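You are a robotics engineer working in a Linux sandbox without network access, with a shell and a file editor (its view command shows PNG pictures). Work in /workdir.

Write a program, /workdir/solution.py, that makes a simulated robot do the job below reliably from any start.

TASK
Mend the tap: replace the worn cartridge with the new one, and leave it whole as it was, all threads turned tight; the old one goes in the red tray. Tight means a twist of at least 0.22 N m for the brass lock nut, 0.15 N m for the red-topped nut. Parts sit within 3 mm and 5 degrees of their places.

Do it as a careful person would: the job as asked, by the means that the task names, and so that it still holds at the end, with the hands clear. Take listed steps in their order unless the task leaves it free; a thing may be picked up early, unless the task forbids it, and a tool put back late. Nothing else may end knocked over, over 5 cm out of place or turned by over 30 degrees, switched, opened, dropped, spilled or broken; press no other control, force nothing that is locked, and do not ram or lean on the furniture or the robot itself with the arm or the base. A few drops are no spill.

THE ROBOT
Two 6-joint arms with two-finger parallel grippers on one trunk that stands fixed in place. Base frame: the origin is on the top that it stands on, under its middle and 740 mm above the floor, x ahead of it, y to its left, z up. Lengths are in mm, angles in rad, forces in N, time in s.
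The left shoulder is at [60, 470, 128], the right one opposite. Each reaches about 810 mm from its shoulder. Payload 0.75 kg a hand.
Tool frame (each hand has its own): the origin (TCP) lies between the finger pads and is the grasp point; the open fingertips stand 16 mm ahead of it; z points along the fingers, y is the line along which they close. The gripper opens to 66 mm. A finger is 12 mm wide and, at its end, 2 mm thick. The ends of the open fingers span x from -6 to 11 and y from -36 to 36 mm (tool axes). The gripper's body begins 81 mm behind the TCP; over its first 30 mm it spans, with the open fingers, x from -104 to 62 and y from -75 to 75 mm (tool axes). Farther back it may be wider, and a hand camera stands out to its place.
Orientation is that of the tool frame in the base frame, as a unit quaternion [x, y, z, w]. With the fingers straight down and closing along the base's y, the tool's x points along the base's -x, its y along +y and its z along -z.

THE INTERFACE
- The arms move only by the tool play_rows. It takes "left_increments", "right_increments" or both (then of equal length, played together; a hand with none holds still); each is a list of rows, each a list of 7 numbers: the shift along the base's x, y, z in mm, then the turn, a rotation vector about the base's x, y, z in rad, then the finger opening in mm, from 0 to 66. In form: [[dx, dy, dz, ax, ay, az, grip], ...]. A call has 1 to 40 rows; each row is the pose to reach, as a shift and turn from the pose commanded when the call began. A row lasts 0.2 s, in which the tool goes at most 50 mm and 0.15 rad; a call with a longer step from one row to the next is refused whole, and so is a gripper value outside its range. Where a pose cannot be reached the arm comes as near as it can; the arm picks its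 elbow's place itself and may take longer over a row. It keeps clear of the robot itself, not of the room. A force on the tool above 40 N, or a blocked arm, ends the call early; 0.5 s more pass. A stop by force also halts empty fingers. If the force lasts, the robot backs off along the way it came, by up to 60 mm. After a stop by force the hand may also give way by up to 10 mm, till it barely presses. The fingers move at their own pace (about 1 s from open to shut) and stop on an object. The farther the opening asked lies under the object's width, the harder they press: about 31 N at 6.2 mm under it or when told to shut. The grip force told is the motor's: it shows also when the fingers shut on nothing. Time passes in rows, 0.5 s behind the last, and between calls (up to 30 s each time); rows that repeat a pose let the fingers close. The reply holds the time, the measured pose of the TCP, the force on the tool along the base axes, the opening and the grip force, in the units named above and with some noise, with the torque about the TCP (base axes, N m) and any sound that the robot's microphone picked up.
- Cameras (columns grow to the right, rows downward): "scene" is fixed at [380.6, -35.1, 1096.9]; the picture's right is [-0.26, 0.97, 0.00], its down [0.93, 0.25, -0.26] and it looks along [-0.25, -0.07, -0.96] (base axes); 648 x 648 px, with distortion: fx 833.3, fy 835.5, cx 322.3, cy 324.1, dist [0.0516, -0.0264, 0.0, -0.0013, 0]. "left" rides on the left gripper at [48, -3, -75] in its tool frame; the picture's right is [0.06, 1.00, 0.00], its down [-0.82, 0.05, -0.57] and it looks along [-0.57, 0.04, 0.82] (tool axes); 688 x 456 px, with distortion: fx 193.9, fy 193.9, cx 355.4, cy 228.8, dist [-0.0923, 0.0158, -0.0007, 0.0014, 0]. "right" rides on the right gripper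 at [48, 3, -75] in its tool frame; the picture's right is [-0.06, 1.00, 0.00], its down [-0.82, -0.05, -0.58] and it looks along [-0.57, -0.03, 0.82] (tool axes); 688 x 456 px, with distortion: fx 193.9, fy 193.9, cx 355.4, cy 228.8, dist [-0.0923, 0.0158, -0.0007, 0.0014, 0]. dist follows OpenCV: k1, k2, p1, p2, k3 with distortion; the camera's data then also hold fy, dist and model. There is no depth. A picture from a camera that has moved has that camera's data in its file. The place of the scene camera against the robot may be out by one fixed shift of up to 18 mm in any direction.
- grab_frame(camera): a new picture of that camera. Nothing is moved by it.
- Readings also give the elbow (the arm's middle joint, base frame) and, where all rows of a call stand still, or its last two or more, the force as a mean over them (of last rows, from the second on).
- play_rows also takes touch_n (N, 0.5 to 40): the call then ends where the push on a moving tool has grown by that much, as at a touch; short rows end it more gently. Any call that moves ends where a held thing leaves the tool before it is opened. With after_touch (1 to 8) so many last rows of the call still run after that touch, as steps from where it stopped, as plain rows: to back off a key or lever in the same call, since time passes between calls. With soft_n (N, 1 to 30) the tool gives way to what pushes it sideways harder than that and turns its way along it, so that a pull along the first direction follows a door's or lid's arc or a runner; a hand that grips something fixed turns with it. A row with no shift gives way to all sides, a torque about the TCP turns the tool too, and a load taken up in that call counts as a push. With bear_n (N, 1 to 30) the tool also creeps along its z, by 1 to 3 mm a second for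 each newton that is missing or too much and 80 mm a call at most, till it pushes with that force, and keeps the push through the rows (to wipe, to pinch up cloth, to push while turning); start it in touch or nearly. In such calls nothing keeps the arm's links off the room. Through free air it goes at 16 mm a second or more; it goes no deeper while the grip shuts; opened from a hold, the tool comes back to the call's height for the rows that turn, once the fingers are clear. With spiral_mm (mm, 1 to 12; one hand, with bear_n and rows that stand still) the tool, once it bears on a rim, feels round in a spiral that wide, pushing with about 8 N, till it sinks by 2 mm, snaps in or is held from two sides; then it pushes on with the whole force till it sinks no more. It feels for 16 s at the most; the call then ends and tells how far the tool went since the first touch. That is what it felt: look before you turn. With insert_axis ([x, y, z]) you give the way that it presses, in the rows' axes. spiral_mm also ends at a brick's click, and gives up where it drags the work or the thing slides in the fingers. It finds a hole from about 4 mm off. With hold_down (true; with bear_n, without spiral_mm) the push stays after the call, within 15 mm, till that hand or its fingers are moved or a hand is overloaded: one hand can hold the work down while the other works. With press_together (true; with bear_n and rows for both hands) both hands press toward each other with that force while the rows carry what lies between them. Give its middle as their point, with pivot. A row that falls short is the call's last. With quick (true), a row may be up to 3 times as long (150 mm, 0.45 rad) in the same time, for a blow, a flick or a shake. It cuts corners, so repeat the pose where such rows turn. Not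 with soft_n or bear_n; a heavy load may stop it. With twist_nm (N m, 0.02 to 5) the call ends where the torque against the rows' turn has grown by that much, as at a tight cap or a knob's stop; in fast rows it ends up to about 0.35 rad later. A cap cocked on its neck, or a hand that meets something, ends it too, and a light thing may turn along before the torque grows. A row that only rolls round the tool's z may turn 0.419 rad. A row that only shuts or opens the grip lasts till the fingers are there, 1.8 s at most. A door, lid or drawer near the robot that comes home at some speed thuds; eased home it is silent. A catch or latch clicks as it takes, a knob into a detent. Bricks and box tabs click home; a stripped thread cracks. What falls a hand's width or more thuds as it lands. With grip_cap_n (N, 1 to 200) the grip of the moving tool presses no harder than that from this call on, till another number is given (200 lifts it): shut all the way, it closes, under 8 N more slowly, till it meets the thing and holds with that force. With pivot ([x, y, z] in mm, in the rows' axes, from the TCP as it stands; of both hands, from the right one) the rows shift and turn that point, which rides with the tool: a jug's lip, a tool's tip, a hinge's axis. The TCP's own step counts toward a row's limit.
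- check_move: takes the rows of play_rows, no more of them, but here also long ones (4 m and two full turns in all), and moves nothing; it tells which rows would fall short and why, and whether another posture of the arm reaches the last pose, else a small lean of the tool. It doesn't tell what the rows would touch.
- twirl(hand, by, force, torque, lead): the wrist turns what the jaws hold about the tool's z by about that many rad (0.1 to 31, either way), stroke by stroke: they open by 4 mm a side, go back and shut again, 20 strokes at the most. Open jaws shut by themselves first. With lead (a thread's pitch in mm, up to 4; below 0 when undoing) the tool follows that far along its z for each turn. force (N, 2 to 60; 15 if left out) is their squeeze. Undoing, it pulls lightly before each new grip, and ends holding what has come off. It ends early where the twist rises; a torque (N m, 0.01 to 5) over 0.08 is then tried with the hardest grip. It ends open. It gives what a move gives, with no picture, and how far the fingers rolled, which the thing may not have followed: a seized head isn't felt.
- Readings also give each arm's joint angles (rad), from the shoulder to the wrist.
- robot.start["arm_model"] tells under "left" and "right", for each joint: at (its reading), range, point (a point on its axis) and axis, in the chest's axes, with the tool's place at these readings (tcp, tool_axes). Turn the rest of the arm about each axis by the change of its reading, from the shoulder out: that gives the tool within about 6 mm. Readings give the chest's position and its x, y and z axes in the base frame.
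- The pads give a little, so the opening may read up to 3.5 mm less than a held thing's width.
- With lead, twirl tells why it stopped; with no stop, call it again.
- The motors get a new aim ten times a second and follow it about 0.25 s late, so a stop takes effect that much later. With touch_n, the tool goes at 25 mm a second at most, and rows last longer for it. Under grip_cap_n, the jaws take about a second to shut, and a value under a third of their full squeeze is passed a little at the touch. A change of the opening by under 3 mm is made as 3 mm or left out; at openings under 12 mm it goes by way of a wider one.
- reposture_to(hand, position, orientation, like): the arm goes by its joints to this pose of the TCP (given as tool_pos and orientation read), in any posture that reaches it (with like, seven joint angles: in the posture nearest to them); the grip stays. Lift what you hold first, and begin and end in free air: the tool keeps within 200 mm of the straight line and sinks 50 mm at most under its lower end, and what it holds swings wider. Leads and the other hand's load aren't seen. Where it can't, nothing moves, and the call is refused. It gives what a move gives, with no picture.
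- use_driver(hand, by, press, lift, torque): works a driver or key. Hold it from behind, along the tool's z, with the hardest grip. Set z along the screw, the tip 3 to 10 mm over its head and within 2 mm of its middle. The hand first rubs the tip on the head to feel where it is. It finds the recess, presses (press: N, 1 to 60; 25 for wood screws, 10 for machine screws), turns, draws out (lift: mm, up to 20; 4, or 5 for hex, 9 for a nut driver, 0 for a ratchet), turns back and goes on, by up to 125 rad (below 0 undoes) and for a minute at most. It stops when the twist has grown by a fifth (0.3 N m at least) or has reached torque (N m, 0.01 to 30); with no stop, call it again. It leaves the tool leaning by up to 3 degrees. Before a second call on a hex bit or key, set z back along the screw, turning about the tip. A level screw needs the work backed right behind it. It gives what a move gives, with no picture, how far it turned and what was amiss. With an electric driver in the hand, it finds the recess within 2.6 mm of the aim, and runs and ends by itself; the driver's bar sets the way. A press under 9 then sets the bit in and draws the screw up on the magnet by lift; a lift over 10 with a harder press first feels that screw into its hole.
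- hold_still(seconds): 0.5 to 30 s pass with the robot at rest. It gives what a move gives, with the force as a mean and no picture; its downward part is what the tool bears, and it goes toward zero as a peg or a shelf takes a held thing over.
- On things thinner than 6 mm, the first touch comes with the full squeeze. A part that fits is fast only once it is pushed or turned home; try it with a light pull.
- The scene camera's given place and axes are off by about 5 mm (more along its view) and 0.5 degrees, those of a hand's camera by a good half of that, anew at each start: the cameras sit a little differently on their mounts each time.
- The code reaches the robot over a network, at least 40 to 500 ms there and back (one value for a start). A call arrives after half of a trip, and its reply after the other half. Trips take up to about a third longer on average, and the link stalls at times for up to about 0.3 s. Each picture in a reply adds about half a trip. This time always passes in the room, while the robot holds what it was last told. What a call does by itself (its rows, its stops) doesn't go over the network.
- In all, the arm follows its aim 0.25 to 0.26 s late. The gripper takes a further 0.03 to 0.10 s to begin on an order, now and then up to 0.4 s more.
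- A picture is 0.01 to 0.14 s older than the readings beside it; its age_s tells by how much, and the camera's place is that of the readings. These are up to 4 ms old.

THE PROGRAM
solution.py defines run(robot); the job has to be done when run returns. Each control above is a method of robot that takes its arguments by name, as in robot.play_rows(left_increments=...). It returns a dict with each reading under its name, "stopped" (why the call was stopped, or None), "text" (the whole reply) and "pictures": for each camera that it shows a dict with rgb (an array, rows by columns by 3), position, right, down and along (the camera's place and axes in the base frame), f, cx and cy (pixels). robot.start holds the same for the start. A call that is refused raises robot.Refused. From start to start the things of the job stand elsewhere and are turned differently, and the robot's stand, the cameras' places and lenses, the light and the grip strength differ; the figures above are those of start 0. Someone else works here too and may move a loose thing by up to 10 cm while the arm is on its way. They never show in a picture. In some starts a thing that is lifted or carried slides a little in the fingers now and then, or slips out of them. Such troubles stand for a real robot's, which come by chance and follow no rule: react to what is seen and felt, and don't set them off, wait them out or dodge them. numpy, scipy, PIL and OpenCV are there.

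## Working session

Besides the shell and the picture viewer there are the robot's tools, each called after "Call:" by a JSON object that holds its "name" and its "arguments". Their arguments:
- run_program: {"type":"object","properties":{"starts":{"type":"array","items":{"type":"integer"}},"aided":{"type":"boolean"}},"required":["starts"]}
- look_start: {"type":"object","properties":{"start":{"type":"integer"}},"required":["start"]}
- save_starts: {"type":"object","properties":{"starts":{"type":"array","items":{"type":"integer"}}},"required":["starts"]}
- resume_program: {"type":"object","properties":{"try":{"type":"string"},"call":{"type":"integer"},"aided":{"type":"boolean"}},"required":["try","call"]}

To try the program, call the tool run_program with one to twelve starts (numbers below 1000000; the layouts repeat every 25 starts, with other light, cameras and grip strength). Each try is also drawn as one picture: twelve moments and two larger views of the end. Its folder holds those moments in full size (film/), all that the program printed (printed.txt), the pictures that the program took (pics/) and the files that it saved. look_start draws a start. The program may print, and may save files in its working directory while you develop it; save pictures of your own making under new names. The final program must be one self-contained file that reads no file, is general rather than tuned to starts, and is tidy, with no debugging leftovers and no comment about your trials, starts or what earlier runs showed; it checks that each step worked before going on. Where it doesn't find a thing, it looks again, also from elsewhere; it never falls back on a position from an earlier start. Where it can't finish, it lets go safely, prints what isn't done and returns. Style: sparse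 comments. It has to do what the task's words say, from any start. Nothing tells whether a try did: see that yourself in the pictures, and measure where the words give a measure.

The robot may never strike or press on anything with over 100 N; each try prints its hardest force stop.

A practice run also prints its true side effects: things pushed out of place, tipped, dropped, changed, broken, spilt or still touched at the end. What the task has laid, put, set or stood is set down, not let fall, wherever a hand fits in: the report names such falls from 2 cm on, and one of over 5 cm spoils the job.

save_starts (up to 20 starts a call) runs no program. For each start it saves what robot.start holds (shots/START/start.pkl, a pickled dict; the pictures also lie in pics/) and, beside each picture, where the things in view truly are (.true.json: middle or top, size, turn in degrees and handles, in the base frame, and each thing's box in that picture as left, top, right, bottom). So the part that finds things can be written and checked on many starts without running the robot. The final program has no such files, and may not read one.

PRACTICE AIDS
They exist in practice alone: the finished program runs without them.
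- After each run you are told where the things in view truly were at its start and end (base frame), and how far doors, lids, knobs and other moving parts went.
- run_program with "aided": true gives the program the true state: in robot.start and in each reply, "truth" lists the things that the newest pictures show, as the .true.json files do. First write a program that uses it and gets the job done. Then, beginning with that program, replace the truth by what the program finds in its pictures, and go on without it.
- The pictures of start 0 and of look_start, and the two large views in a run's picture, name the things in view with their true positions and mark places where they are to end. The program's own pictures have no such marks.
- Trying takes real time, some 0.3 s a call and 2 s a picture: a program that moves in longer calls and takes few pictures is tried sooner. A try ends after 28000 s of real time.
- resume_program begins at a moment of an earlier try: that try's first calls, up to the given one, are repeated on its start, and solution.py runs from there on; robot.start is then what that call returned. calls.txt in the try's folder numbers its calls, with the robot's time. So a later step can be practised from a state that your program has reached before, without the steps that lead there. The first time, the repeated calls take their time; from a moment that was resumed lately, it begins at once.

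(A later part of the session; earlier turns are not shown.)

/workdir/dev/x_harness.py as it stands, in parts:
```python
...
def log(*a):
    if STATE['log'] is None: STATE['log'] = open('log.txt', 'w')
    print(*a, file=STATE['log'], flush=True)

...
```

Call:
{"name": "run_program", "arguments": {"starts": [100,104,106,107,109,110,111,112,113,114,120,122]}}

```text
start 100: the program ran to its end; ended at 1067 s after 659 calls; force stops 0; side effects: none; picture: runs/032_start100/film.png
truly, at the start (base frame, mm): new cartridge middle [116.0, -299.0, 44.0], turned 72.0 degrees; cross handle middle [115.0, -50.0, 138.0], turned 90.0 degrees; gold dome cover middle [115.0, -50.0, 99.0], turned 90.0 degrees; red-topped nut top [-135.0, -50.0, 0.0], turned 90.0 degrees; scrap tray top [112.0, 124.0, 4.0], turned 96.0 degrees
truly, at the end (base frame, mm): cross handle middle [115.0, -49.0, 138.0], turned 90.0 degrees; gold dome cover middle [115.0, -50.0, 99.0], turned 90.0 degrees; red-topped nut top [-135.0, -50.0, 0.0], turned 90.0 degrees; worn cartridge middle [89.0, 108.0, 48.0], turned 88.0 degrees; scrap tray top [112.0, 124.0, 4.0], turned 96.0 degrees
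right [108.65 -47.24   0.41] [ 0.3 -0.  -0.5 -0.3  2.1  0.4 -1.3] [-3.3  1.4  4.1] n 16 rms 0.83
left [112.61 -51.08  -1.92] [-0.4  0.   0.1 -0.1  1.  -0.2  4.4] [-0.4  1.6  5.5] n 16 rms 0.64
main right tray [103. 133.   4.] new [ 112. -296.    0.]
0 strip red-topped nut   from call  41  t=174 real=172 at=[ -98.8 -110.7   -1.6] axis=[-0.3 -0.2]
1 strip cross handle     from call  96  t=212 real=209 at=[110.2 -99.2   0.7] axis=[ 0.6 -0.2]
  #133 comes_loose<take_off<fetch  ['heard: pop']
2 strip dome cover       from call 122  t=249 real=247 at=[  -0.3 -161.2   -0.7] axis=[-0.2  0.2]
  #199 move<take_off<fetch stopped in row 9 (right hand): the held thing left the tool; the commanded pose is now the measured one 
the lock nut slipped in the fingers
the lock nut slipped in the fingers
the lock nut slipped in the fingers
  #249 roll<unscrew<take_off stopped in row 9 (right hand): the held thing left the tool; the commanded pose is now the measured one 
the lock nut slipped in the fingers
3 strip lock nut         from call 146  t=555 real=529 at=[-180.   -80.1   -1.9] axis=[ 0.6 -0. ]
4 scrap worn cartridge   from call 323  t=611 real=572 at=[-26.4 157.8   4.8] axis=[-0.5  0.4]
5 fit new cartridge      from call 358  t=659 real=616 at=[-0.   0.4 75.9] axis=[0. 0.]
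  #397 move<travel<put_on stopped in row 6 (right hand): the held thing left the tool; the commanded pose is now the measured one 
the lock nut slipped in the fingers
6 fit lock nut           from call 386  t=820 real=765 at=[-0.1  0.  82.3] axis=[ 0.6 -0. ]
  #528 bear<press_home<fit  ['heard: snap']
7 fit dome cover         from call 491  t=876 real=815 at=[-0.7 -0.  81. ] axis=[-0.2  0.2]
8 fit cross handle       from call 531  t=914 real=850 at=[  0.1   0.3 123.6] axis=[ 0.6 -0.2]
the fingers did not close on the red-topped nut
9 fit red-topped nut     from call 560  t=1056 real=991 at=[ -0.1  -0.2 152.6] axis=[-0.3 -0.2]
end at call 654

start 104: the program ran to its end; ended at 861 s after 577 calls; force stops 0; side effects: none; picture: runs/032_start104/film.png
truly, at the start (base frame, mm): new cartridge middle [49.0, -169.0, 44.0], turned 154.0 degrees; cross handle middle [115.0, 0.0, 138.0], turned 90.0 degrees; gold dome cover middle [115.0, 0.0, 99.0], turned 90.0 degrees; red-topped nut top [-135.0, 0.0, 0.0], turned 90.0 degrees; scrap tray top [129.0, 179.0, 4.0], turned 72.0 degrees; red tray middle [129.0, 179.0, 15.0], turned 72.0 degrees
truly, at the end (base frame, mm): cross handle middle [116.0, 1.0, 138.0], turned 89.0 degrees; brass lock nut middle [115.0, 0.0, 95.0], turned -117.0 degrees; gold dome cover middle [115.0, 0.0, 99.0], turned 98.0 degrees; red-topped nut top [-135.0, 0.0, 0.0], turned 90.0 degrees; worn cartridge middle [130.0, 176.0, 48.0], turned 91.0 degrees; scrap tray top [129.0, 179.0, 4.0], turned 72.0 degrees; red tray middle [129.0, 179.0, 15.0], turned 72.0 degrees
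right [108.93   2.38  -0.51] [ 0.8 -0.  -0.3  0.1  2.6 -0.1  1. ] [ 0.5  1.9 -3.1] n 16 rms 0.61
left [119.15   0.21  -3.13] [ 0.1  0.   0.1  0.4 -0.6 -1.1  0.3] [0.8 2.4 0.2] n 16 rms 0.67
main right tray [118. 189.   3.] new [  45. -168.   -1.]
0 strip red-topped nut   from call  41  t=188 real=176 at=[  62.  -138.9   -0.8] axis=[0.2 0.2]
1 strip cross handle     from call 103  t=226 real=213 at=[128.1 -87.4  -1.8] axis=[0.3 0. ]
  #141 comes_loose<take_off<fetch  ['heard: pop']
2 strip dome cover       from call 130  t=264 real=252 at=[-149.9 -130.5    0.1] axis=[-0.5  0.2]
3 strip lock nut         from call 157  t=386 real=362 at=[  12.4 -208.1   -2.3] axis=[-0.2  0.1]
4 scrap worn cartridge   from call 237  t=438 real=408 at=[ 13.8 177.4   4.5] axis=[-0.3  0.4]
the new cartridge does not sit in its place
5 fit new cartridge      from call 270  t=514 real=477 at=[ 0.   0.6 76.2] axis=[0. 0.]
6 fit lock nut           from call 330  t=653 real=609 at=[-0.  -0.1 80.5] axis=[-0.2  0.1]
  #467 bear<press_home<fit  ['heard: snap']
7 fit dome cover         from call 429  t=706 real=653 at=[-0.7  0.  80.9] axis=[-0.5  0.2]
8 fit cross handle       from call 470  t=741 real=687 at=[  0.5   0.5 123.7] axis=[0.3 0. ]
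9 fit red-topped nut     from call 497  t=850 real=818 at=[  0.3  -0.1 152.2] axis=[0.2 0.2]
end at call 572

start 106: the program ran to its end; ended at 397 s after 263 calls; force stops 0; side effects: tap cover is still touched; picture: runs/032_start106/film.png
truly, at the start (base frame, mm): new cartridge middle [247.0, -120.0, 44.0], turned -100.0 degrees; cross handle middle [115.0, 50.0, 138.0], turned 90.0 degrees; gold dome cover middle [115.0, 50.0, 99.0], turned 90.0 degrees; red-topped nut top [-135.0, 50.0, 0.0], turned 90.0 degrees; worn cartridge middle [115.0, 50.0, 120.0], turned 90.0 degrees; scrap tray top [154.0, 295.0, 4.0], turned 98.0 degrees; red tray middle [154.0, 295.0, 15.0], turned 98.0 degrees
truly, at the end (base frame, mm): new cartridge middle [247.0, -120.0, 44.0], turned -100.0 degrees; cross handle middle [13.0, 159.0, 14.0], turned 134.0 degrees; brass lock nut middle [115.0, 50.0, 95.0], turned 90.0 degrees; gold dome cover middle [-4.0, 257.0, 20.0], turned 71.0 degrees; red-topped nut top [-135.0, 50.0, 0.0], turned 90.0 degrees; worn cartridge middle [115.0, 50.0, 120.0], turned 90.0 degrees; scrap tray top [154.0, 295.0, 4.0], turned 98.0 degrees; red tray middle [154.0, 295.0, 15.0], turned 98.0 degrees; tap leaflet middle [-221.0, -12.0, 133.0], turned 76.0 degrees
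right [120.02  50.64   3.22] [ 0.3 -0.   0.3 -1.4  0.2 -0.  -0.7] [ 1.  -1.5 -2.8] n 13 rms 0.80
left [115.68  50.93  -1.26] [ 1.2  0.  -0.2  0.5 -2.4  1.   3.7] [ 3.7 -1.  -4.1] n 16 rms 0.71
main left tray [151. 302.   3.] new [ 251. -118.   -1.]
0 strip red-topped nut   from call  38  t=180 real=176 at=[109.2  98.    0.5] axis=[0.  0.3]
1 strip cross handle     from call 103  t=215 real=208 at=[-101.3  109.1    0.1] axis=[0.3 0.4]
  #136 comes_loose<take_off<fetch  ['heard: pop']
the dome cover met no support
the dome cover met no support
the dome cover met no support
the dome cover met no support
the dome cover met no support
the dome cover met no support
the dome cover met no support
the dome cover met no support
the dome cover met no support
FAILED at call 263 Trouble('the dome cover could not be handled')

start 107: the program ran to its end; ended at 892 s after 564 calls; force stops 0; side effects: none; picture: runs/032_start107/film.png
truly, at the start (base frame, mm): new cartridge middle [19.0, -153.0, 44.0], turned -122.0 degrees; cross handle middle [115.0, -100.0, 138.0], turned 90.0 degrees; gold dome cover middle [115.0, -100.0, 99.0], turned 90.0 degrees; red-topped nut top [-135.0, -100.0, 0.0], turned 90.0 degrees; scrap tray top [183.0, 135.0, 4.0], turned 122.0 degrees
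truly, at the end (base frame, mm): cross handle middle [115.0, -99.0, 138.0], turned 90.0 degrees; gold dome cover middle [115.0, -100.0, 99.0], turned 90.0 degrees; red-topped nut top [-135.0, -100.0, 0.0], turned 90.0 degrees; worn cartridge middle [171.0, 114.0, 48.0], turned 90.0 degrees; scrap tray top [183.0, 135.0, 4.0], turned 122.0 degrees; red tray middle [183.0, 135.0, 15.0], turned 122.0 degrees
right [ 120.71 -101.33   -3.05] [-0.1  0.   0.2  0.3 -0.8 -1.5  2.8] [-0.9 -1.6  4.3] n 16 rms 0.83
left [120.23 -99.42   2.09] [ 0.2  0.  -0.1 -0.3 -0.4 -1.3 -1.2] [-2.7 -3.8  1.4] n 13 rms 0.69
main right tray [191. 141.   1.] new [  24. -155.   -3.]
0 strip red-topped nut   from call  36  t=165 real=161 at=[ 102.1 -108.1   -0.5] axis=[ 0.1 -0.3]
1 strip cross handle     from call  94  t=204 real=201 at=[ -61.  -137.5    0. ] axis=[ 0.3 -0.1]
  #129 comes_loose<take_off<fetch  ['heard: pop']
2 strip dome cover       from call 119  t=241 real=237 at=[  40.  -158.8   -2.9] axis=[-0.4 -0.5]
3 strip lock nut         from call 143  t=356 real=342 at=[-159.6 -107.3   -2.3] axis=[ 0.1 -0.5]
4 scrap worn cartridge   from call 210  t=464 real=438 at=[ 56.7 211.9   3.4] axis=[-0.4 -0.1]
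5 fit new cartridge      from call 281  t=508 real=475 at=[-0.3  0.6 77. ] axis=[0. 0.]
6 fit lock nut           from call 310  t=641 real=596 at=[-0.3  0.1 82.1] axis=[ 0.1 -0.5]
  #434 bear<press_home<fit  ['heard: snap']
7 fit dome cover         from call 395  t=698 real=643 at=[-0.5 -0.2 79.9] axis=[-0.4 -0.5]
8 fit cross handle       from call 437  t=736 real=683 at=[  0.2   1.1 123.8] axis=[ 0.3 -0.1]
the fingers did not close on the red-topped nut
9 fit red-topped nut     from call 465  t=882 real=836 at=[ -0.1  -0.3 152.8] axis=[ 0.1 -0.3]
end at call 559

start 109: the program ran to its end; ended at 837 s after 524 calls; force stops 0; side effects: none; picture: runs/032_start109/film.png
truly, at the start (base frame, mm): new cartridge middle [175.0, -191.0, 44.0], turned 30.0 degrees; cross handle middle [115.0, 0.0, 138.0], turned 90.0 degrees; gold dome cover middle [115.0, 0.0, 99.0], turned 90.0 degrees; red-topped nut top [-135.0, 0.0, 0.0], turned 90.0 degrees; scrap tray top [145.0, 185.0, 4.0], turned 77.0 degrees; red tray middle [145.0, 185.0, 15.0], turned 77.0 degrees
truly, at the end (base frame, mm): new cartridge middle [115.0, 0.0, 120.0], turned 19.0 degrees; cross handle middle [115.0, -1.0, 138.0], turned 90.0 degrees; gold dome cover middle [115.0, 0.0, 99.0], turned 81.0 degrees; red-topped nut top [-135.0, 0.0, 0.0], turned 90.0 degrees; worn cartridge middle [135.0, 200.0, 48.0], turned 90.0 degrees; scrap tray top [145.0, 184.0, 4.0], turned 77.0 degrees; red tray middle [145.0, 184.0, 15.0], turned 77.0 degrees
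right [122.22   0.64   1.22] [-0.2  0.   0.4 -1.1 -0.2 -0.7 -3. ] [-4.8 -0.6  3.4] n 16 rms 0.79
left [124.98   0.61  -3.81] [ 0.5  0.   0.3  0.6 -1.6 -2.5  0. ] [ 3.6  2.4 -0.7] n 14 rms 0.57
main right tray [151. 190.   5.] new [ 182. -191.    1.]
0 strip red-topped nut   from call  41  t=173 real=169 at=[ -59.9 -140.6   -1.6] axis=[-0.1  0.1]
1 strip cross handle     from call  93  t=213 real=209 at=[ 112.3 -120.3   -0.4] axis=[0.4 0.4]
  #132 comes_loose<take_off<fetch  ['heard: pop']
2 strip dome cover       from call 121  t=252 real=248 at=[-149.2 -139.2   -1.2] axis=[-0.4  0.5]
  #206 move<travel<set_aside stopped in row 10 (right hand): the held thing left the tool; the commanded pose is now the measured one 
the lock nut slipped in the fingers
3 strip lock nut         from call 149  t=373 real=357 at=[ -25.2 -200.9   -0.1] axis=[-0.1  0.7]
4 scrap worn cartridge   from call 214  t=427 real=403 at=[ 18.4 201.    4.8] axis=[-0.4  0.6]
5 fit new cartridge      from call 248  t=471 real=442 at=[-0.  -0.2 75.8] axis=[0. 0.]
6 fit lock nut           from call 278  t=603 real=573 at=[-0.4  0.6 81.5] axis=[-0.1  0.7]
  #402 bear<press_home<fit  ['heard: snap']
7 fit dome cover         from call 364  t=658 real=626 at=[-0.7  0.3 80.6] axis=[-0.4  0.5]
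8 fit cross handle       from call 405  t=703 real=668 at=[  0.3  -0.2 123.7] axis=[0.4 0.4]
9 fit red-topped nut     from call 437  t=826 real=823 at=[  0.4   0.7 151.8] axis=[-0.1  0.1]
end at call 519

start 110: the program ran to its end; ended at 927 s after 535 calls; force stops 0; side effects: none; picture: runs/032_start110/film.png
truly, at the start (base frame, mm): new cartridge middle [149.0, -196.0, 44.0], turned 1.0 degrees; cross handle middle [115.0, -50.0, 138.0], turned 90.0 degrees; gold dome cover middle [115.0, -50.0, 99.0], turned 90.0 degrees; red-topped nut top [-135.0, -50.0, 0.0], turned 90.0 degrees; scrap tray top [177.0, 144.0, 4.0], turned 106.0 degrees
truly, at the end (base frame, mm): new cartridge middle [114.0, -50.0, 120.0], turned 0.0 degrees; cross handle middle [115.0, -50.0, 138.0], turned 91.0 degrees; gold dome cover middle [115.0, -50.0, 99.0], turned 90.0 degrees; red-topped nut top [-135.0, -50.0, 0.0], turned 90.0 degrees; worn cartridge middle [160.0, 120.0, 48.0], turned 90.0 degrees; scrap tray top [177.0, 144.0, 4.0], turned 106.0 degrees; red tray middle [177.0, 144.0, 15.0], turned 106.0 degrees
right [109.79 -47.31   0.68] [ 0.2 -0.  -0.2 -0.9  1.3  1.1 -2.5] [ 1.1 -2.2  1.6] n 16 rms 0.78
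left [130.91 -48.78   1.31] [ 0.8  0.   0.2 -0.6 -1.9 -2.1  2.8] [ 1.7  0.2 -1.5] n 13 rms 0.64
main right tray [174. 153.   5.] new [ 145. -194.    1.]
0 strip red-topped nut   from call  38  t=183 real=176 at=[ -99.7 -109.3   -2.4] axis=[ 0.2 -0.2]
1 strip cross handle     from call  96  t=229 real=220 at=[ 108.8 -100.     0.4] axis=[0.8 0.2]
  #136 comes_loose<take_off<fetch  ['heard: pop']
the dome cover does not stand where it was set down
2 strip dome cover       from call 124  t=289 real=278 at=[ -51.8 -181.6    0. ] axis=[0.3 0.2]
3 strip lock nut         from call 159  t=408 real=387 at=[-180.3  -79.5   -2.7] axis=[0.9 0.3]
4 scrap worn cartridge   from call 223  t=484 real=462 at=[ 44.  169.3   4.1] axis=[ 0.3 -0.4]
5 fit new cartridge      from call 267  t=530 real=504 at=[-1.4  0.  78.3] axis=[0. 0.]
6 fit lock nut           from call 295  t=674 real=645 at=[ 0.2 -0.1 80.4] axis=[0.9 0.3]
  #419 bear<press_home<fit  ['heard: snap']
7 fit dome cover         from call 380  t=738 real=701 at=[-0.3 -0.  80.5] axis=[0.3 0.2]
8 fit cross handle       from call 422  t=784 real=746 at=[  0.1   0.6 123.8] axis=[0.8 0.2]
9 fit red-topped nut     from call 452  t=915 real=902 at=[ -0.3  -0.2 153.6] axis=[ 0.2 -0.2]
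end at call 530

start 111: the program ran to its end; ended at 925 s after 612 calls; force stops 0; side effects: none; picture: runs/032_start111/film.png
truly, at the start (base frame, mm): new cartridge middle [99.0, -284.0, 44.0], turned 157.0 degrees; cross handle middle [115.0, 0.0, 138.0], turned 90.0 degrees; gold dome cover middle [115.0, 0.0, 99.0], turned 90.0 degrees; red-topped nut top [-135.0, 0.0, 0.0], turned 90.0 degrees; worn cartridge middle [115.0, 0.0, 120.0], turned 90.0 degrees; scrap tray top [118.0, 247.0, 4.0], turned 93.0 degrees; red tray middle [118.0, 247.0, 15.0], turned 93.0 degrees
truly, at the end (base frame, mm): cross handle middle [116.0, 0.0, 138.0], turned 91.0 degrees; gold dome cover middle [115.0, 0.0, 99.0], turned 90.0 degrees; red-topped nut top [-135.0, 0.0, 0.0], turned 90.0 degrees; worn cartridge middle [91.0, 274.0, 48.0], turned 89.0 degrees; scrap tray top [118.0, 247.0, 4.0], turned 93.0 degrees; red tray middle [118.0, 247.0, 15.0], turned 93.0 degrees
right [111.56   1.78   2.33] [ 0.6 -0.  -0.3 -0.5  2.4  0.1 -0.6] [3.3 0.4 0.9] n 16 rms 0.79
left [111.27  -0.58   0.39] [-0.4 -0.  -0.  -1.   1.5  0.5  1.2] [ 0.4 -1.4  2.1] n 16 rms 0.74
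main right tray [114. 252.   6.] new [  99. -282.    2.]
0 strip red-topped nut   from call  41  t=209 real=192 at=[ -60.8 -142.    -1.6] axis=[ 0. -0.]
1 strip cross handle     from call 118  t=247 real=231 at=[  58.6 -140.3   -1.1] axis=[0.1 0.3]
  #157 comes_loose<take_off<fetch  ['heard: pop']
2 strip dome cover       from call 144  t=291 real=271 at=[-141.  -130.7   -1.6] axis=[-0.2  0.9]
3 strip lock nut         from call 175  t=434 real=393 at=[128.  -81.7  -0.7] axis=[0.6 1. ]
4 scrap worn cartridge   from call 271  t=489 real=444 at=[-24.2 273.5   4.2] axis=[0.2 0. ]
5 fit new cartridge      from call 308  t=535 real=482 at=[ 0.3 -0.1 75.7] axis=[0. 0.]
6 fit lock nut           from call 340  t=693 real=626 at=[ 0.4  0.2 79.3] axis=[0.6 1. ]
  #492 bear<press_home<fit  ['heard: snap']
7 fit dome cover         from call 449  t=753 real=678 at=[-0.3  0.3 79. ] axis=[-0.2  0.9]
8 fit cross handle       from call 495  t=790 real=718 at=[  0.5   0.  123.8] axis=[0.1 0.3]
9 fit red-topped nut     from call 523  t=913 real=861 at=[ -0.1   0.9 151.5] axis=[ 0. -0.]
end at call 607

start 112: the program ran to its end; ended at 572 s after 375 calls; force stops 0; side effects: tap nut is still touched; picture: runs/032_start112/film.png
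truly, at the start (base frame, mm): new cartridge middle [188.0, -115.0, 44.0], turned 123.0 degrees; cross handle middle [115.0, -50.0, 138.0], turned 90.0 degrees; gold dome cover middle [115.0, -50.0, 99.0], turned 90.0 degrees; red-topped nut top [-135.0, -50.0, 0.0], turned 90.0 degrees; scrap tray top [91.0, 180.0, 4.0], turned 95.0 degrees; red tray middle [91.0, 180.0, 15.0], turned 95.0 degrees
truly, at the end (base frame, mm): new cartridge middle [115.0, -49.0, 120.0], turned 176.0 degrees; cross handle middle [154.0, -200.0, 14.0], turned 163.0 degrees; brass lock nut middle [112.0, -47.0, 140.0], turned 42.0 degrees; gold dome cover middle [53.0, -228.0, 20.0], turned 84.0 degrees; red-topped nut top [-135.0, -50.0, 0.0], turned 90.0 degrees; worn cartridge middle [96.0, 176.0, 48.0], turned 96.0 degrees; scrap tray top [91.0, 180.0, 4.0], turned 95.0 degrees; red tray middle [91.0, 180.0, 15.0], turned 95.0 degrees; tap leaflet middle [-241.0, 45.0, 133.0], turned 99.0 degrees
right [109.42 -47.41  -1.1 ] [ 0.4 -0.  -0.4 -0.1  2.2  0.6  0.3] [2.9 1.6 0.2] n 16 rms 0.78
left [123.75 -48.27  -0.41] [ 0.7  0.  -0.1 -0.4 -2.2 -0.6  1. ] [-3.3 -0.3  4.7] n 13 rms 0.58
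main right tray [ 83. 197.   3.] new [ 184. -113.   -1.]
0 strip red-topped nut   from call  37  t=168 real=166 at=[-100.1 -109.    -1. ] axis=[ 0.8 -0.5]
1 strip cross handle     from call  96  t=206 real=200 at=[  40.2 -149.4   -0.4] axis=[ 0.7 -0.4]
  #131 comes_loose<take_off<fetch  ['heard: pop']
2 strip dome cover       from call 121  t=239 real=231 at=[ -60.8 -178.7   -2.3] axis=[ 0.  -0.4]
3 strip lock nut         from call 144  t=354 real=334 at=[ 130.4 -129.6    0.1] axis=[ 0.4 -0.4]
4 scrap worn cartridge   from call 214  t=406 real=376 at=[-19.6 226.4   4.7] axis=[-0.3  0.3]
5 fit new cartridge      from call 248  t=448 real=412 at=[ 0.1  0.1 74.7] axis=[0. 0.]
  #285 move<travel<put_on stopped in row 8 (right hand): the held thing left the tool; the commanded pose is now the measured one 
the lock nut slipped in the fingers
FAILED at call 375 Trouble('the lock nut does not go into its place')

start 113: the program ran to its end; ended at 838 s after 534 calls; force stops 0; side effects: none; picture: runs/032_start113/film.png
truly, at the start (base frame, mm): new cartridge middle [211.0, 0.0, 44.0], turned 96.0 degrees; cross handle middle [115.0, 50.0, 138.0], turned 90.0 degrees; gold dome cover middle [115.0, 50.0, 99.0], turned 90.0 degrees; worn cartridge middle [115.0, 50.0, 120.0], turned 90.0 degrees; scrap tray top [198.0, 257.0, 4.0], turned 116.0 degrees; red tray middle [198.0, 257.0, 15.0], turned 116.0 degrees
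truly, at the end (base frame, mm): cross handle middle [114.0, 50.0, 138.0], turned 89.0 degrees; gold dome cover middle [115.0, 50.0, 99.0], turned 87.0 degrees; worn cartridge middle [191.0, 259.0, 48.0], turned 90.0 degrees; scrap tray top [199.0, 256.0, 4.0], turned 116.0 degrees; red tray middle [199.0, 256.0, 15.0], turned 116.0 degrees
right [135.37  44.86   6.88] [-1.4  0.   1.  -2.8 -4.7  0.5 -2.1] [ 2.8 -0.4  3.3] n 13 rms 0.73
left [105.97  48.61  -2.94] [-0.1 -0.  -0.4  0.5  0.7  0.9 -2.6] [1.6 1.3 0.1] n 16 rms 0.64
main left tray [192. 261.   1.] new [202.  -1.  -3.]
0 strip red-topped nut   from call  38  t=193 real=179 at=[-109.8   98.7   -1.4] axis=[0.1 0.2]
1 strip cross handle     from call 111  t=232 real=220 at=[-72.5 170.5   0. ] axis=[0.6 0.4]
  #149 comes_loose<take_off<fetch  ['heard: pop']
2 strip dome cover       from call 137  t=272 real=254 at=[128.7  69.9   0.5] axis=[-0.2  0.3]
3 strip lock nut         from call 162  t=397 real=359 at=[-152.   149.8   -0.2] axis=[0.6 0.3]
4 scrap worn cartridge   from call 235  t=443 real=403 at=[ 76.8 208.9   4.2] axis=[-0.1  0.3]
5 fit new cartridge      from call 268  t=479 real=435 at=[-0.3  0.  75.3] axis=[0. 0.]
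6 fit lock nut           from call 294  t=612 real=561 at=[ 0.4  0.3 80.1] axis=[0.6 0.3]
  #417 bear<press_home<fit  ['heard: snap']
7 fit dome cover         from call 381  t=668 real=609 at=[-0.3  0.1 79.4] axis=[-0.2  0.3]
8 fit cross handle       from call 420  t=705 real=645 at=[ -1.    0.2 123.9] axis=[0.6 0.4]
9 fit red-topped nut     from call 447  t=828 real=794 at=[  0.2   0.2 152.3] axis=[0.1 0.2]
end at call 529

start 114: the program ran to its end; ended at 889 s after 587 calls; force stops 0; side effects: none; picture: runs/032_start114/film.png
truly, at the start (base frame, mm): new cartridge middle [234.0, -137.0, 44.0], turned 72.0 degrees; cross handle middle [115.0, 0.0, 138.0], turned 90.0 degrees; gold dome cover middle [115.0, 0.0, 99.0], turned 90.0 degrees; red-topped nut top [-135.0, 0.0, 0.0], turned 90.0 degrees; worn cartridge middle [115.0, 0.0, 120.0], turned 90.0 degrees; scrap tray top [167.0, 210.0, 4.0], turned 110.0 degrees; red tray middle [167.0, 210.0, 15.0], turned 110.0 degrees
truly, at the end (base frame, mm): new cartridge middle [115.0, 0.0, 120.0], turned 73.0 degrees; cross handle middle [115.0, 0.0, 138.0], turned 90.0 degrees; gold dome cover middle [115.0, 0.0, 99.0], turned 96.0 degrees; red-topped nut top [-135.0, 0.0, 0.0], turned 90.0 degrees; worn cartridge middle [158.0, 215.0, 48.0], turned 90.0 degrees; scrap tray top [167.0, 210.0, 4.0], turned 110.0 degrees; red tray middle [167.0, 210.0, 15.0], turned 110.0 degrees
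right [108.36   2.13   0.56] [ 0.6 -0.   0.  -0.6  2.4  1.1  1.7] [ 0.7 -0.7  1.2] n 16 rms 0.75
left [107.96  -0.52  -1.62] [-0.5 -0.  -0.   0.   1.4  0.8  0.3] [ 3.9 -1.2 -3.4] n 16 rms 0.59
main right tray [161. 220.   5.] new [ 228. -134.    1.]
0 strip red-topped nut   from call  41  t=185 real=178 at=[ -57.8 -140.4   -1.5] axis=[-0.1 -0. ]
1 strip cross handle     from call 103  t=222 real=212 at=[  30.6 -158.5   -0.7] axis=[ 0.4 -0.1]
  #138 comes_loose<take_off<fetch  ['heard: pop']
2 strip dome cover       from call 128  t=263 real=255 at=[-139.  -130.3   -0.8] axis=[-0.1  0.4]
3 strip lock nut         from call 156  t=407 real=382 at=[ -38.8 -230.3   -6.6] axis=[0.3 0.1]
4 scrap worn cartridge   from call 252  t=464 real=434 at=[ 41.8 215.4   4.6] axis=[-0.   0.3]
5 fit new cartridge      from call 290  t=506 real=471 at=[-0.4  0.  77.7] axis=[0. 0.]
6 fit lock nut           from call 319  t=671 real=623 at=[ 0.3  0.2 79.7] axis=[0.3 0.1]
  #473 bear<press_home<fit  ['heard: snap']
7 fit dome cover         from call 433  t=728 real=673 at=[-0.5  0.2 79.9] axis=[-0.1  0.4]
8 fit cross handle       from call 476  t=763 real=708 at=[  0.6  -0.3 123.6] axis=[ 0.4 -0.1]
9 fit red-topped nut     from call 503  t=878 real=842 at=[  0.3   0.  151.9] axis=[-0.1 -0. ]
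end at call 582

start 120: the program ran to its end; ended at 911 s after 525 calls; force stops 0; side effects: none; picture: runs/032_start120/film.png
truly, at the start (base frame, mm): new cartridge middle [196.0, -89.0, 44.0], turned -78.0 degrees; cross handle middle [115.0, 50.0, 138.0], turned 90.0 degrees; gold dome cover middle [115.0, 50.0, 99.0], turned 90.0 degrees; red-topped nut top [-135.0, 50.0, 0.0], turned 90.0 degrees; scrap tray top [123.0, 288.0, 4.0], turned 106.0 degrees; red tray middle [123.0, 288.0, 15.0], turned 106.0 degrees
truly, at the end (base frame, mm): cross handle middle [115.0, 50.0, 138.0], turned 90.0 degrees; gold dome cover middle [115.0, 50.0, 99.0], turned 89.0 degrees; red-topped nut top [-135.0, 50.0, 0.0], turned 90.0 degrees; worn cartridge middle [92.0, 313.0, 48.0], turned 89.0 degrees; scrap tray top [123.0, 287.0, 4.0], turned 106.0 degrees; red tray middle [123.0, 287.0, 15.0], turned 106.0 degrees
right [113.12  47.61  -0.3 ] [-0.2  0.  -0.1 -0.6 -1.4  1.8 -2.7] [-1.6 -0.3  4.3] n 13 rms 0.72
left [118.53  47.61  -0.44] [-0.5 -0.  -0.2 -0.4  2.1 -2.3 -0.5] [-4.1  0.8 10.2] n 16 rms 0.66
main left tray [131. 293.   4.] new [198. -93.  -0.]
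0 strip red-topped nut   from call  38  t=197 real=191 at=[109.9  99.4   0.2] axis=[ 0.2 -0.1]
1 strip cross handle     from call 104  t=236 real=226 at=[-112.7  100.2   -0.9] axis=[0.7 0.1]
  #137 comes_loose<take_off<fetch  ['heard: pop']
2 strip dome cover       from call 127  t=279 real=272 at=[-160.7  190.    -2.3] axis=[-0.1 -0.3]
3 strip lock nut         from call 154  t=410 real=389 at=[140.5 167.9  -0.8] axis=[ 0.4 -0.4]
4 scrap worn cartridge   from call 224  t=467 real=444 at=[-22.7 262.6   4.5] axis=[ 0.1 -0.4]
5 fit new cartridge      from call 260  t=516 real=488 at=[-0.3 -0.2 75.8] axis=[0. 0.]
6 fit lock nut           from call 289  t=669 real=637 at=[ 0.  -0.1 81.7] axis=[ 0.4 -0.4]
  #416 bear<press_home<fit  ['heard: snap']
7 fit dome cover         from call 377  t=733 real=691 at=[-0.4 -0.2 79.4] axis=[-0.1 -0.3]
8 fit cross handle       from call 419  t=776 real=734 at=[  0.    0.6 123.3] axis=[0.7 0.1]
9 fit red-topped nut     from call 448  t=899 real=892 at=[  0.3  -0.  152.5] axis=[ 0.2 -0.1]
end at call 520

start 122: the program ran to its end; ended at 718 s after 499 calls; force stops 0; side effects: tap head is still touched; picture: runs/032_start122/film.png
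truly, at the start (base frame, mm): new cartridge middle [161.0, -91.0, 44.0], turned -58.0 degrees; cross handle middle [115.0, 50.0, 138.0], turned 90.0 degrees; gold dome cover middle [115.0, 50.0, 99.0], turned 90.0 degrees; scrap tray top [190.0, 254.0, 4.0], turned 61.0 degrees; red tray middle [190.0, 254.0, 15.0], turned 61.0 degrees
truly, at the end (base frame, mm): new cartridge middle [115.0, 50.0, 120.0], turned -58.0 degrees; cross handle middle [113.0, 54.0, 197.0], turned 87.0 degrees; brass lock nut middle [115.0, 50.0, 95.0], turned -77.0 degrees; gold dome cover middle [115.0, 50.0, 99.0], turned 90.0 degrees; worn cartridge middle [179.0, 262.0, 48.0], turned 90.0 degrees; scrap tray top [190.0, 254.0, 4.0], turned 61.0 degrees; red tray middle [190.0, 254.0, 15.0], turned 61.0 degrees; tap leaflet middle [-281.0, 18.0, 133.0], turned 74.0 degrees
right [114.24  51.13   1.21] [ 0.7 -0.  -0.5 -0.3  2.1 -1.2 -0.3] [ 4.2 -0.2 -3.5] n 13 rms 0.69
left [112.28  48.07  -0.82] [-0.8 -0.  -0.1 -0.3  3.  -0.7  0.5] [ 0.2 -3.1  0.4] n 16 rms 0.58
main left tray [195. 252.   3.] new [156. -95.  -1.]
0 strip red-topped nut   from call  37  t=161 real=160 at=[-109.8  100.4   -1.4] axis=[0.1 0.1]
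1 strip cross handle     from call  95  t=194 real=193 at=[-91.3 181.8  -0.4] axis=[0.3 0.2]
  #128 comes_loose<take_off<fetch  ['heard: pop']
2 strip dome cover       from call 118  t=232 real=232 at=[-189.8   80.5   -0.4] axis=[-0.5  0.2]
3 strip lock nut         from call 145  t=336 real=323 at=[131.3  59.1  -0.6] axis=[0.  0.1]
4 scrap worn cartridge   from call 210  t=386 real=368 at=[ 64.5 211.5   4. ] axis=[-0.6  0.1]
5 fit new cartridge      from call 249  t=428 real=407 at=[-0.1  0.  75.6] axis=[0. 0.]
6 fit lock nut           from call 279  t=558 real=529 at=[-0.4 -0.1 81.5] axis=[0.  0.1]
  #401 bear<press_home<fit  ['heard: snap']
7 fit dome cover         from call 363  t=610 real=577 at=[-0.4 -0.2 79.3] axis=[-0.5  0.2]
FAILED at call 499 Trouble('the cross handle does not go into its place')
```

```bash
cd /workdir; cat > tmp/lg.sh <<'EOF'
#!/bin/bash
# lg.sh run from to [fit]
f=/workdir/runs/$1/log.txt
awk -v a=$2 -v b=$3 '/^#/{n=substr($1,2)+0} n>=a && n<=b' $f | { if [ -z "$4" ]; then grep -v "^     fit"; else cat; fi; } | sed -e 's/ t=[0-9]* / /' -e 's/  */ /g' | cut -c1-${W:-200}
EOF
chmod +x tmp/lg.sh; tmp/lg.sh 032_start106 128 165 fit
```

```text
#128 l move<travel<take_off p=[ 0.4 -0.3 193.4] tilt=[-0.1 0.1] yaw=-0.02 open=66.0 gf=0 F=[-2.2 10.5 -4. ] Mz=0.08 dev=[-5 6 -7 0 1 -3] 
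#129 l move<travel<take_off p=[ 0.7 0. 134.1] tilt=[ 0.2 -0.4] yaw=-0.02 open=66.0 gf=0 F=[ 0.7 -1.7 3.4] Mz=-0.08 dev=[4 9 4 0 2 5] 
#130 LOOK strip dome cover take_off<fetch<strip 
 fit see_on_tap<take_off<fetch from [ 0. 0. 79.] to [-0.4 0.2 79.6] [0. 0. 0.] 0.73
 on tap dome cover [-0.4 0.2 79.6] yaw 0.00 share 0.73 like 0.97
#131 l move<take_off<fetch p=[ -0.2 0.4 133.7] tilt=[-0.2 0.2] yaw=-0.02 open=66.0 gf=0 F=[-0.4 9.8 -2.5] Mz=-0.15 dev=[ 6 6 -8 0 -1 7] 
#132 l lower<take_off<fetch p=[ -0.2 -0.6 126.1] tilt=[-0. 0.2] yaw=-0.02 open=66.0 gf=0 F=[ 0.7 -1. 4.3] Mz=-0.13 dev=[ 6 3 15 -2 -9 4] 
#133 l lower<take_off<fetch p=[ -0.3 -0.6 118.3] tilt=[-0.1 0.1] yaw=-0.02 open=66.0 gf=0 F=[ 1.3 -1.7 4. ] Mz=0.10 dev=[ 6 5 16 -2 -9 -3] 
#134 l lower<take_off<fetch p=[ -1. -0.3 109.2] tilt=[0. 0.2] yaw=-0.02 open=66.0 gf=0 F=[ 1.1 -1.9 3.8] Mz=-0.02 dev=[ 4 3 15 0 -9 5] 
#135 l fingers<grip<take_off p=[ -1. 0.4 108.6] tilt=[0.2 0.4] yaw=-0.02 open=55.9 gf=30 F=[ 1.6 -3.5 7.6] Mz=-0.22 dev=[ 3 3 14 3 -10 3] 
#136 l comes_loose<take_off<fetch p=[ -1. 0.2 116.2] tilt=[0.1 0.7] yaw=-0.02 open=55.9 gf=29 F=[ 0.1 2.2 -5.2] Mz=-0.11 dev=[ 3 -17 -3 0 -6 3] ['heard: pop']
#137 l move<take_off<fetch p=[ -1.4 -0.6 204.5] tilt=[-0.1 0.5] yaw=-0.02 open=55.9 gf=28 F=[-1.1 0. -5.9] Mz=0.05 dev=[ -8 -20 0 1 -8 -4] 
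#138 l move<travel<look_from p=[-90.9 192.7 205.3] tilt=[ 0.1 -0.1] yaw=-0.52 open=55.9 gf=29 F=[ 0.3 -6.9 2.9] Mz=-0.12 dev=[ 2 -9 8 0 1 1] 
#139 l move<travel<look_from p=[-90.7 191.9 174.6] tilt=[0.2 0.3] yaw=-0.52 open=55.9 gf=28 F=[-1.7 -0.7 3.5] Mz=0.12 dev=[-8 2 9 1 -3 -7] 
#140 LOOK strip dome cover look_from<set_aside<strip 
 fit see_in_hand<set_aside<strip from [ 0. 0. -29.6] to [ 0.6 0.1 -29.2] [-0. 0. 1.2] 0.88
#141 l move<travel<set_aside p=[-119.6 211.4 175.8] tilt=[-0. -0.3] yaw=-0.52 open=55.9 gf=29 F=[-0.4 -6.2 2.8] Mz=-0.12 dev=[ 6 -4 6 1 0 5] 
#142 l move<travel<set_aside p=[-120.4 210.7 45. ] tilt=[-0.1 0.2] yaw=-0.53 open=55.9 gf=29 F=[ 0.6 -1.4 3.2] Mz=0.03 dev=[ 6 5 7 -1 -3 3] 
#143 l lower<set_down<set_aside p=[-120.8 211.2 40.3] tilt=[-0. 0.5] yaw=-0.52 open=55.9 gf=29 F=[ 1. -2. 4.] Mz=-0.09 dev=[ 6 0 9 -5 -4 12] 
#144 l lower<set_down<set_aside p=[-120.5 211.1 36.7] tilt=[0.1 0.4] yaw=-0.52 open=55.9 gf=28 F=[ 0. -1.9 3.6] Mz=-0.05 dev=[ 6 1 9 -3 -5 10] 
#145 l lower<set_down<set_aside p=[-120.7 210.4 32.7] tilt=[0.1 0.6] yaw=-0.52 open=55.9 gf=29 F=[ 1.3 -1.9 3.1] Mz=-0.13 dev=[ 6 -2 11 -4 -6 12] 
#146 l lower<set_down<set_aside p=[-120.8 210.8 29.4] tilt=[0. 0.6] yaw=-0.52 open=55.9 gf=29 F=[-0.4 -1.1 5. ] Mz=-0.01 dev=[ 6 0 11 -5 -8 11] 
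#147 l lower<set_down<set_aside p=[-120.8 210.7 28.4] tilt=[0.1 0.3] yaw=-0.52 open=55.9 gf=28 F=[ 2.2 3. 19.9] Mz=-0.12 dev=[ 4 12 12 -2 -16 7] 
#148 l lower<set_down<set_aside p=[-120.7 210.8 25. ] tilt=[0.2 0.4] yaw=-0.52 open=55.9 gf=29 F=[-0.3 4.7 20.8] Mz=-0.07 dev=[ -8 12 13 0 -20 3] 
#149 l lower<set_down<set_aside p=[-120.7 210.4 20.8] tilt=[0.1 0.2] yaw=-0.53 open=55.9 gf=28 F=[-1.2 4.6 20.8] Mz=0.01 dev=[ -7 13 10 2 -14 -3] 
#150 l lower<set_down<set_aside p=[-120.6 210.5 17.3] tilt=[0.2 0.4] yaw=-0.52 open=55.9 gf=29 F=[ 1.8 3.5 22.2] Mz=-0.25 dev=[ -8 12 13 4 -19 1] 
#151 l move<rise<recover p=[-120.4 211.2 194.6] tilt=[0. 0.3] yaw=-0.52 open=55.9 gf=29 F=[-0.3 0.8 -5.9] Mz=0.01 dev=[ -2 -7 -12 0 3 -1] 
#152 LOOK strip dome cover recover<carry_out<drive 
#153 l move<travel<look_from p=[-89.5 193. 193.3] tilt=[0. 0.2] yaw=-0.53 open=55.9 gf=29 F=[-0.3 6.3 -4.5] Mz=0.11 dev=[ -5 5 -11 -1 -1 -2] 
#154 l move<travel<look_from p=[-89.7 191.8 174.3] tilt=[0.1 0.3] yaw=-0.52 open=55.9 gf=29 F=[ 0.8 -1.4 3.5] Mz=-0.09 dev=[ 4 2 8 0 -2 5] 
#155 LOOK strip dome cover look_from<set_aside<recover 
 fit see_in_hand<set_aside<recover from [ 0.6 0.1 -29.2] to [ -0.2 0.1 -29. ] [-0. 0. 1.2] 0.25
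 fit see_in_hand<set_aside<recover from [ 0.6 0.1 -34.2] to [ 0.7 -0.3 -31. ] [-0. 0. 1.2] 0.28
 fit see_in_hand<set_aside<recover from [ 5.6 0.1 -34.2] to [ 3.1 -0. -31.3] [-0. 0. 1.2] 0.22
 fit see_in_hand<set_aside<recover from [ -4.4 0.1 -34.2] to [ -3.6 -0. -36.6] [-0. 0. 1.2] 0.20
 fit see_in_hand<set_aside<recover from [ 0.6 0.1 -29.2] to [ -0.2 0.1 -29. ] [-0. 0. 1.2] 0.25
 fit see_in_hand<set_aside<recover from [ 5.6 0.1 -29.2] to [ 1.1 0.2 -23. ] [-0. 0. 1.2] 0.31
 fit see_in_hand<set_aside<recover from [ -4.4 0.1 -29.2] to [ -3.4 0.2 -27.4] [-0. 0. 1.2] 0.20
 fit see_in_hand<set_aside<recover from [ 0.6 0.1 -39.2] to [ 0.2 -0.6 -41.4] [-0. 0. 1.2] 0.22
 fit see_in_hand<set_aside<recover from [ 5.6 0.1 -39.2] to [ 4.2 -0.4 -36.9] [-0. 0. 1.2] 0.21
 fit see_in_hand<set_aside<recover from [ -4.4 0.1 -39.2] to [ -3.5 -0.3 -39.2] [-0. 0. 1.2] 0.12
#156 l move<travel<set_aside p=[-120.7 211. 175.8] tilt=[-0.1 -0.4] yaw=-0.52 open=55.9 gf=29 F=[-0.6 -5.9 2.5] Mz=-0.11 dev=[ 3 -5 6 1 2 4] 
#157 l move<travel<set_aside p=[-120.8 210. 44.1] tilt=[-0.1 0.1] yaw=-0.52 open=55.9 gf=29 F=[-2. -0.8 3.1] Mz=0.10 dev=[-5 3 7 -1 0 -4] 
#158 l lower<set_down<set_aside p=[-120.7 210.2 38.1] tilt=[-0.1 0.2] yaw=-0.52 open=55.9 gf=30 F=[0.3 0. 2.7] Mz=-0.06 dev=[ 8 1 5 -6 4 12] 
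#159 l lower<set_down<set_aside p=[-120.7 210.3 34.2] tilt=[-0.1 0.3] yaw=-0.52 open=55.9 gf=29 F=[ 0.3 -1.5 4. ] Mz=-0.02 dev=[ 9 2 5 -6 2 14] 
#160 l lower<set_down<set_aside p=[-120.4 210.3 30.4] tilt=[-0. 0.3] yaw=-0.52 open=55.9 gf=29 F=[-0.2 -1.8 4.3] Mz=-0.01 dev=[ 8 2 6 -4 -1 13] 
#161 l lower<set_down<set_aside p=[-120.5 210.7 26.4] tilt=[-0.1 0.4] yaw=-0.52 open=55.9 gf=29 F=[ 0. -2. 2.2] Mz=-0.07 dev=[ 8 3 5 -5 -2 13] 
#162 l lower<set_down<set_aside p=[-120.9 209.8 22.5] tilt=[0.1 0.2] yaw=-0.52 open=55.9 gf=29 F=[ 0.9 -2.4 3.1] Mz=-0.03 dev=[ 4 3 7 0 -1 2] 
#163 l lower<set_down<set_aside p=[-120.9 210.4 18. ] tilt=[0.1 0.3] yaw=-0.52 open=55.9 gf=29 F=[-2.6 -1.1 3.6] Mz=0.13 dev=[-7 1 7 1 -1 -9] 
#164 l lower<set_down<set_aside p=[-121. 210.5 17.3] tilt=[0.1 0.3] yaw=-0.52 open=55.9 gf=29 F=[-1.4 3. 20.3] Mz=0.07 dev=[ -8 13 11 1 -17 -7] 
#165 l move<rise<recover p=[-120.6 211.1 195.9] tilt=[ 0.1 -0.1] yaw=-0.53 open=55.9 gf=29 F=[-1.6 1. -5.8] Mz=0.10 dev=[ -6 -6 -11 1 2 -3] 
```

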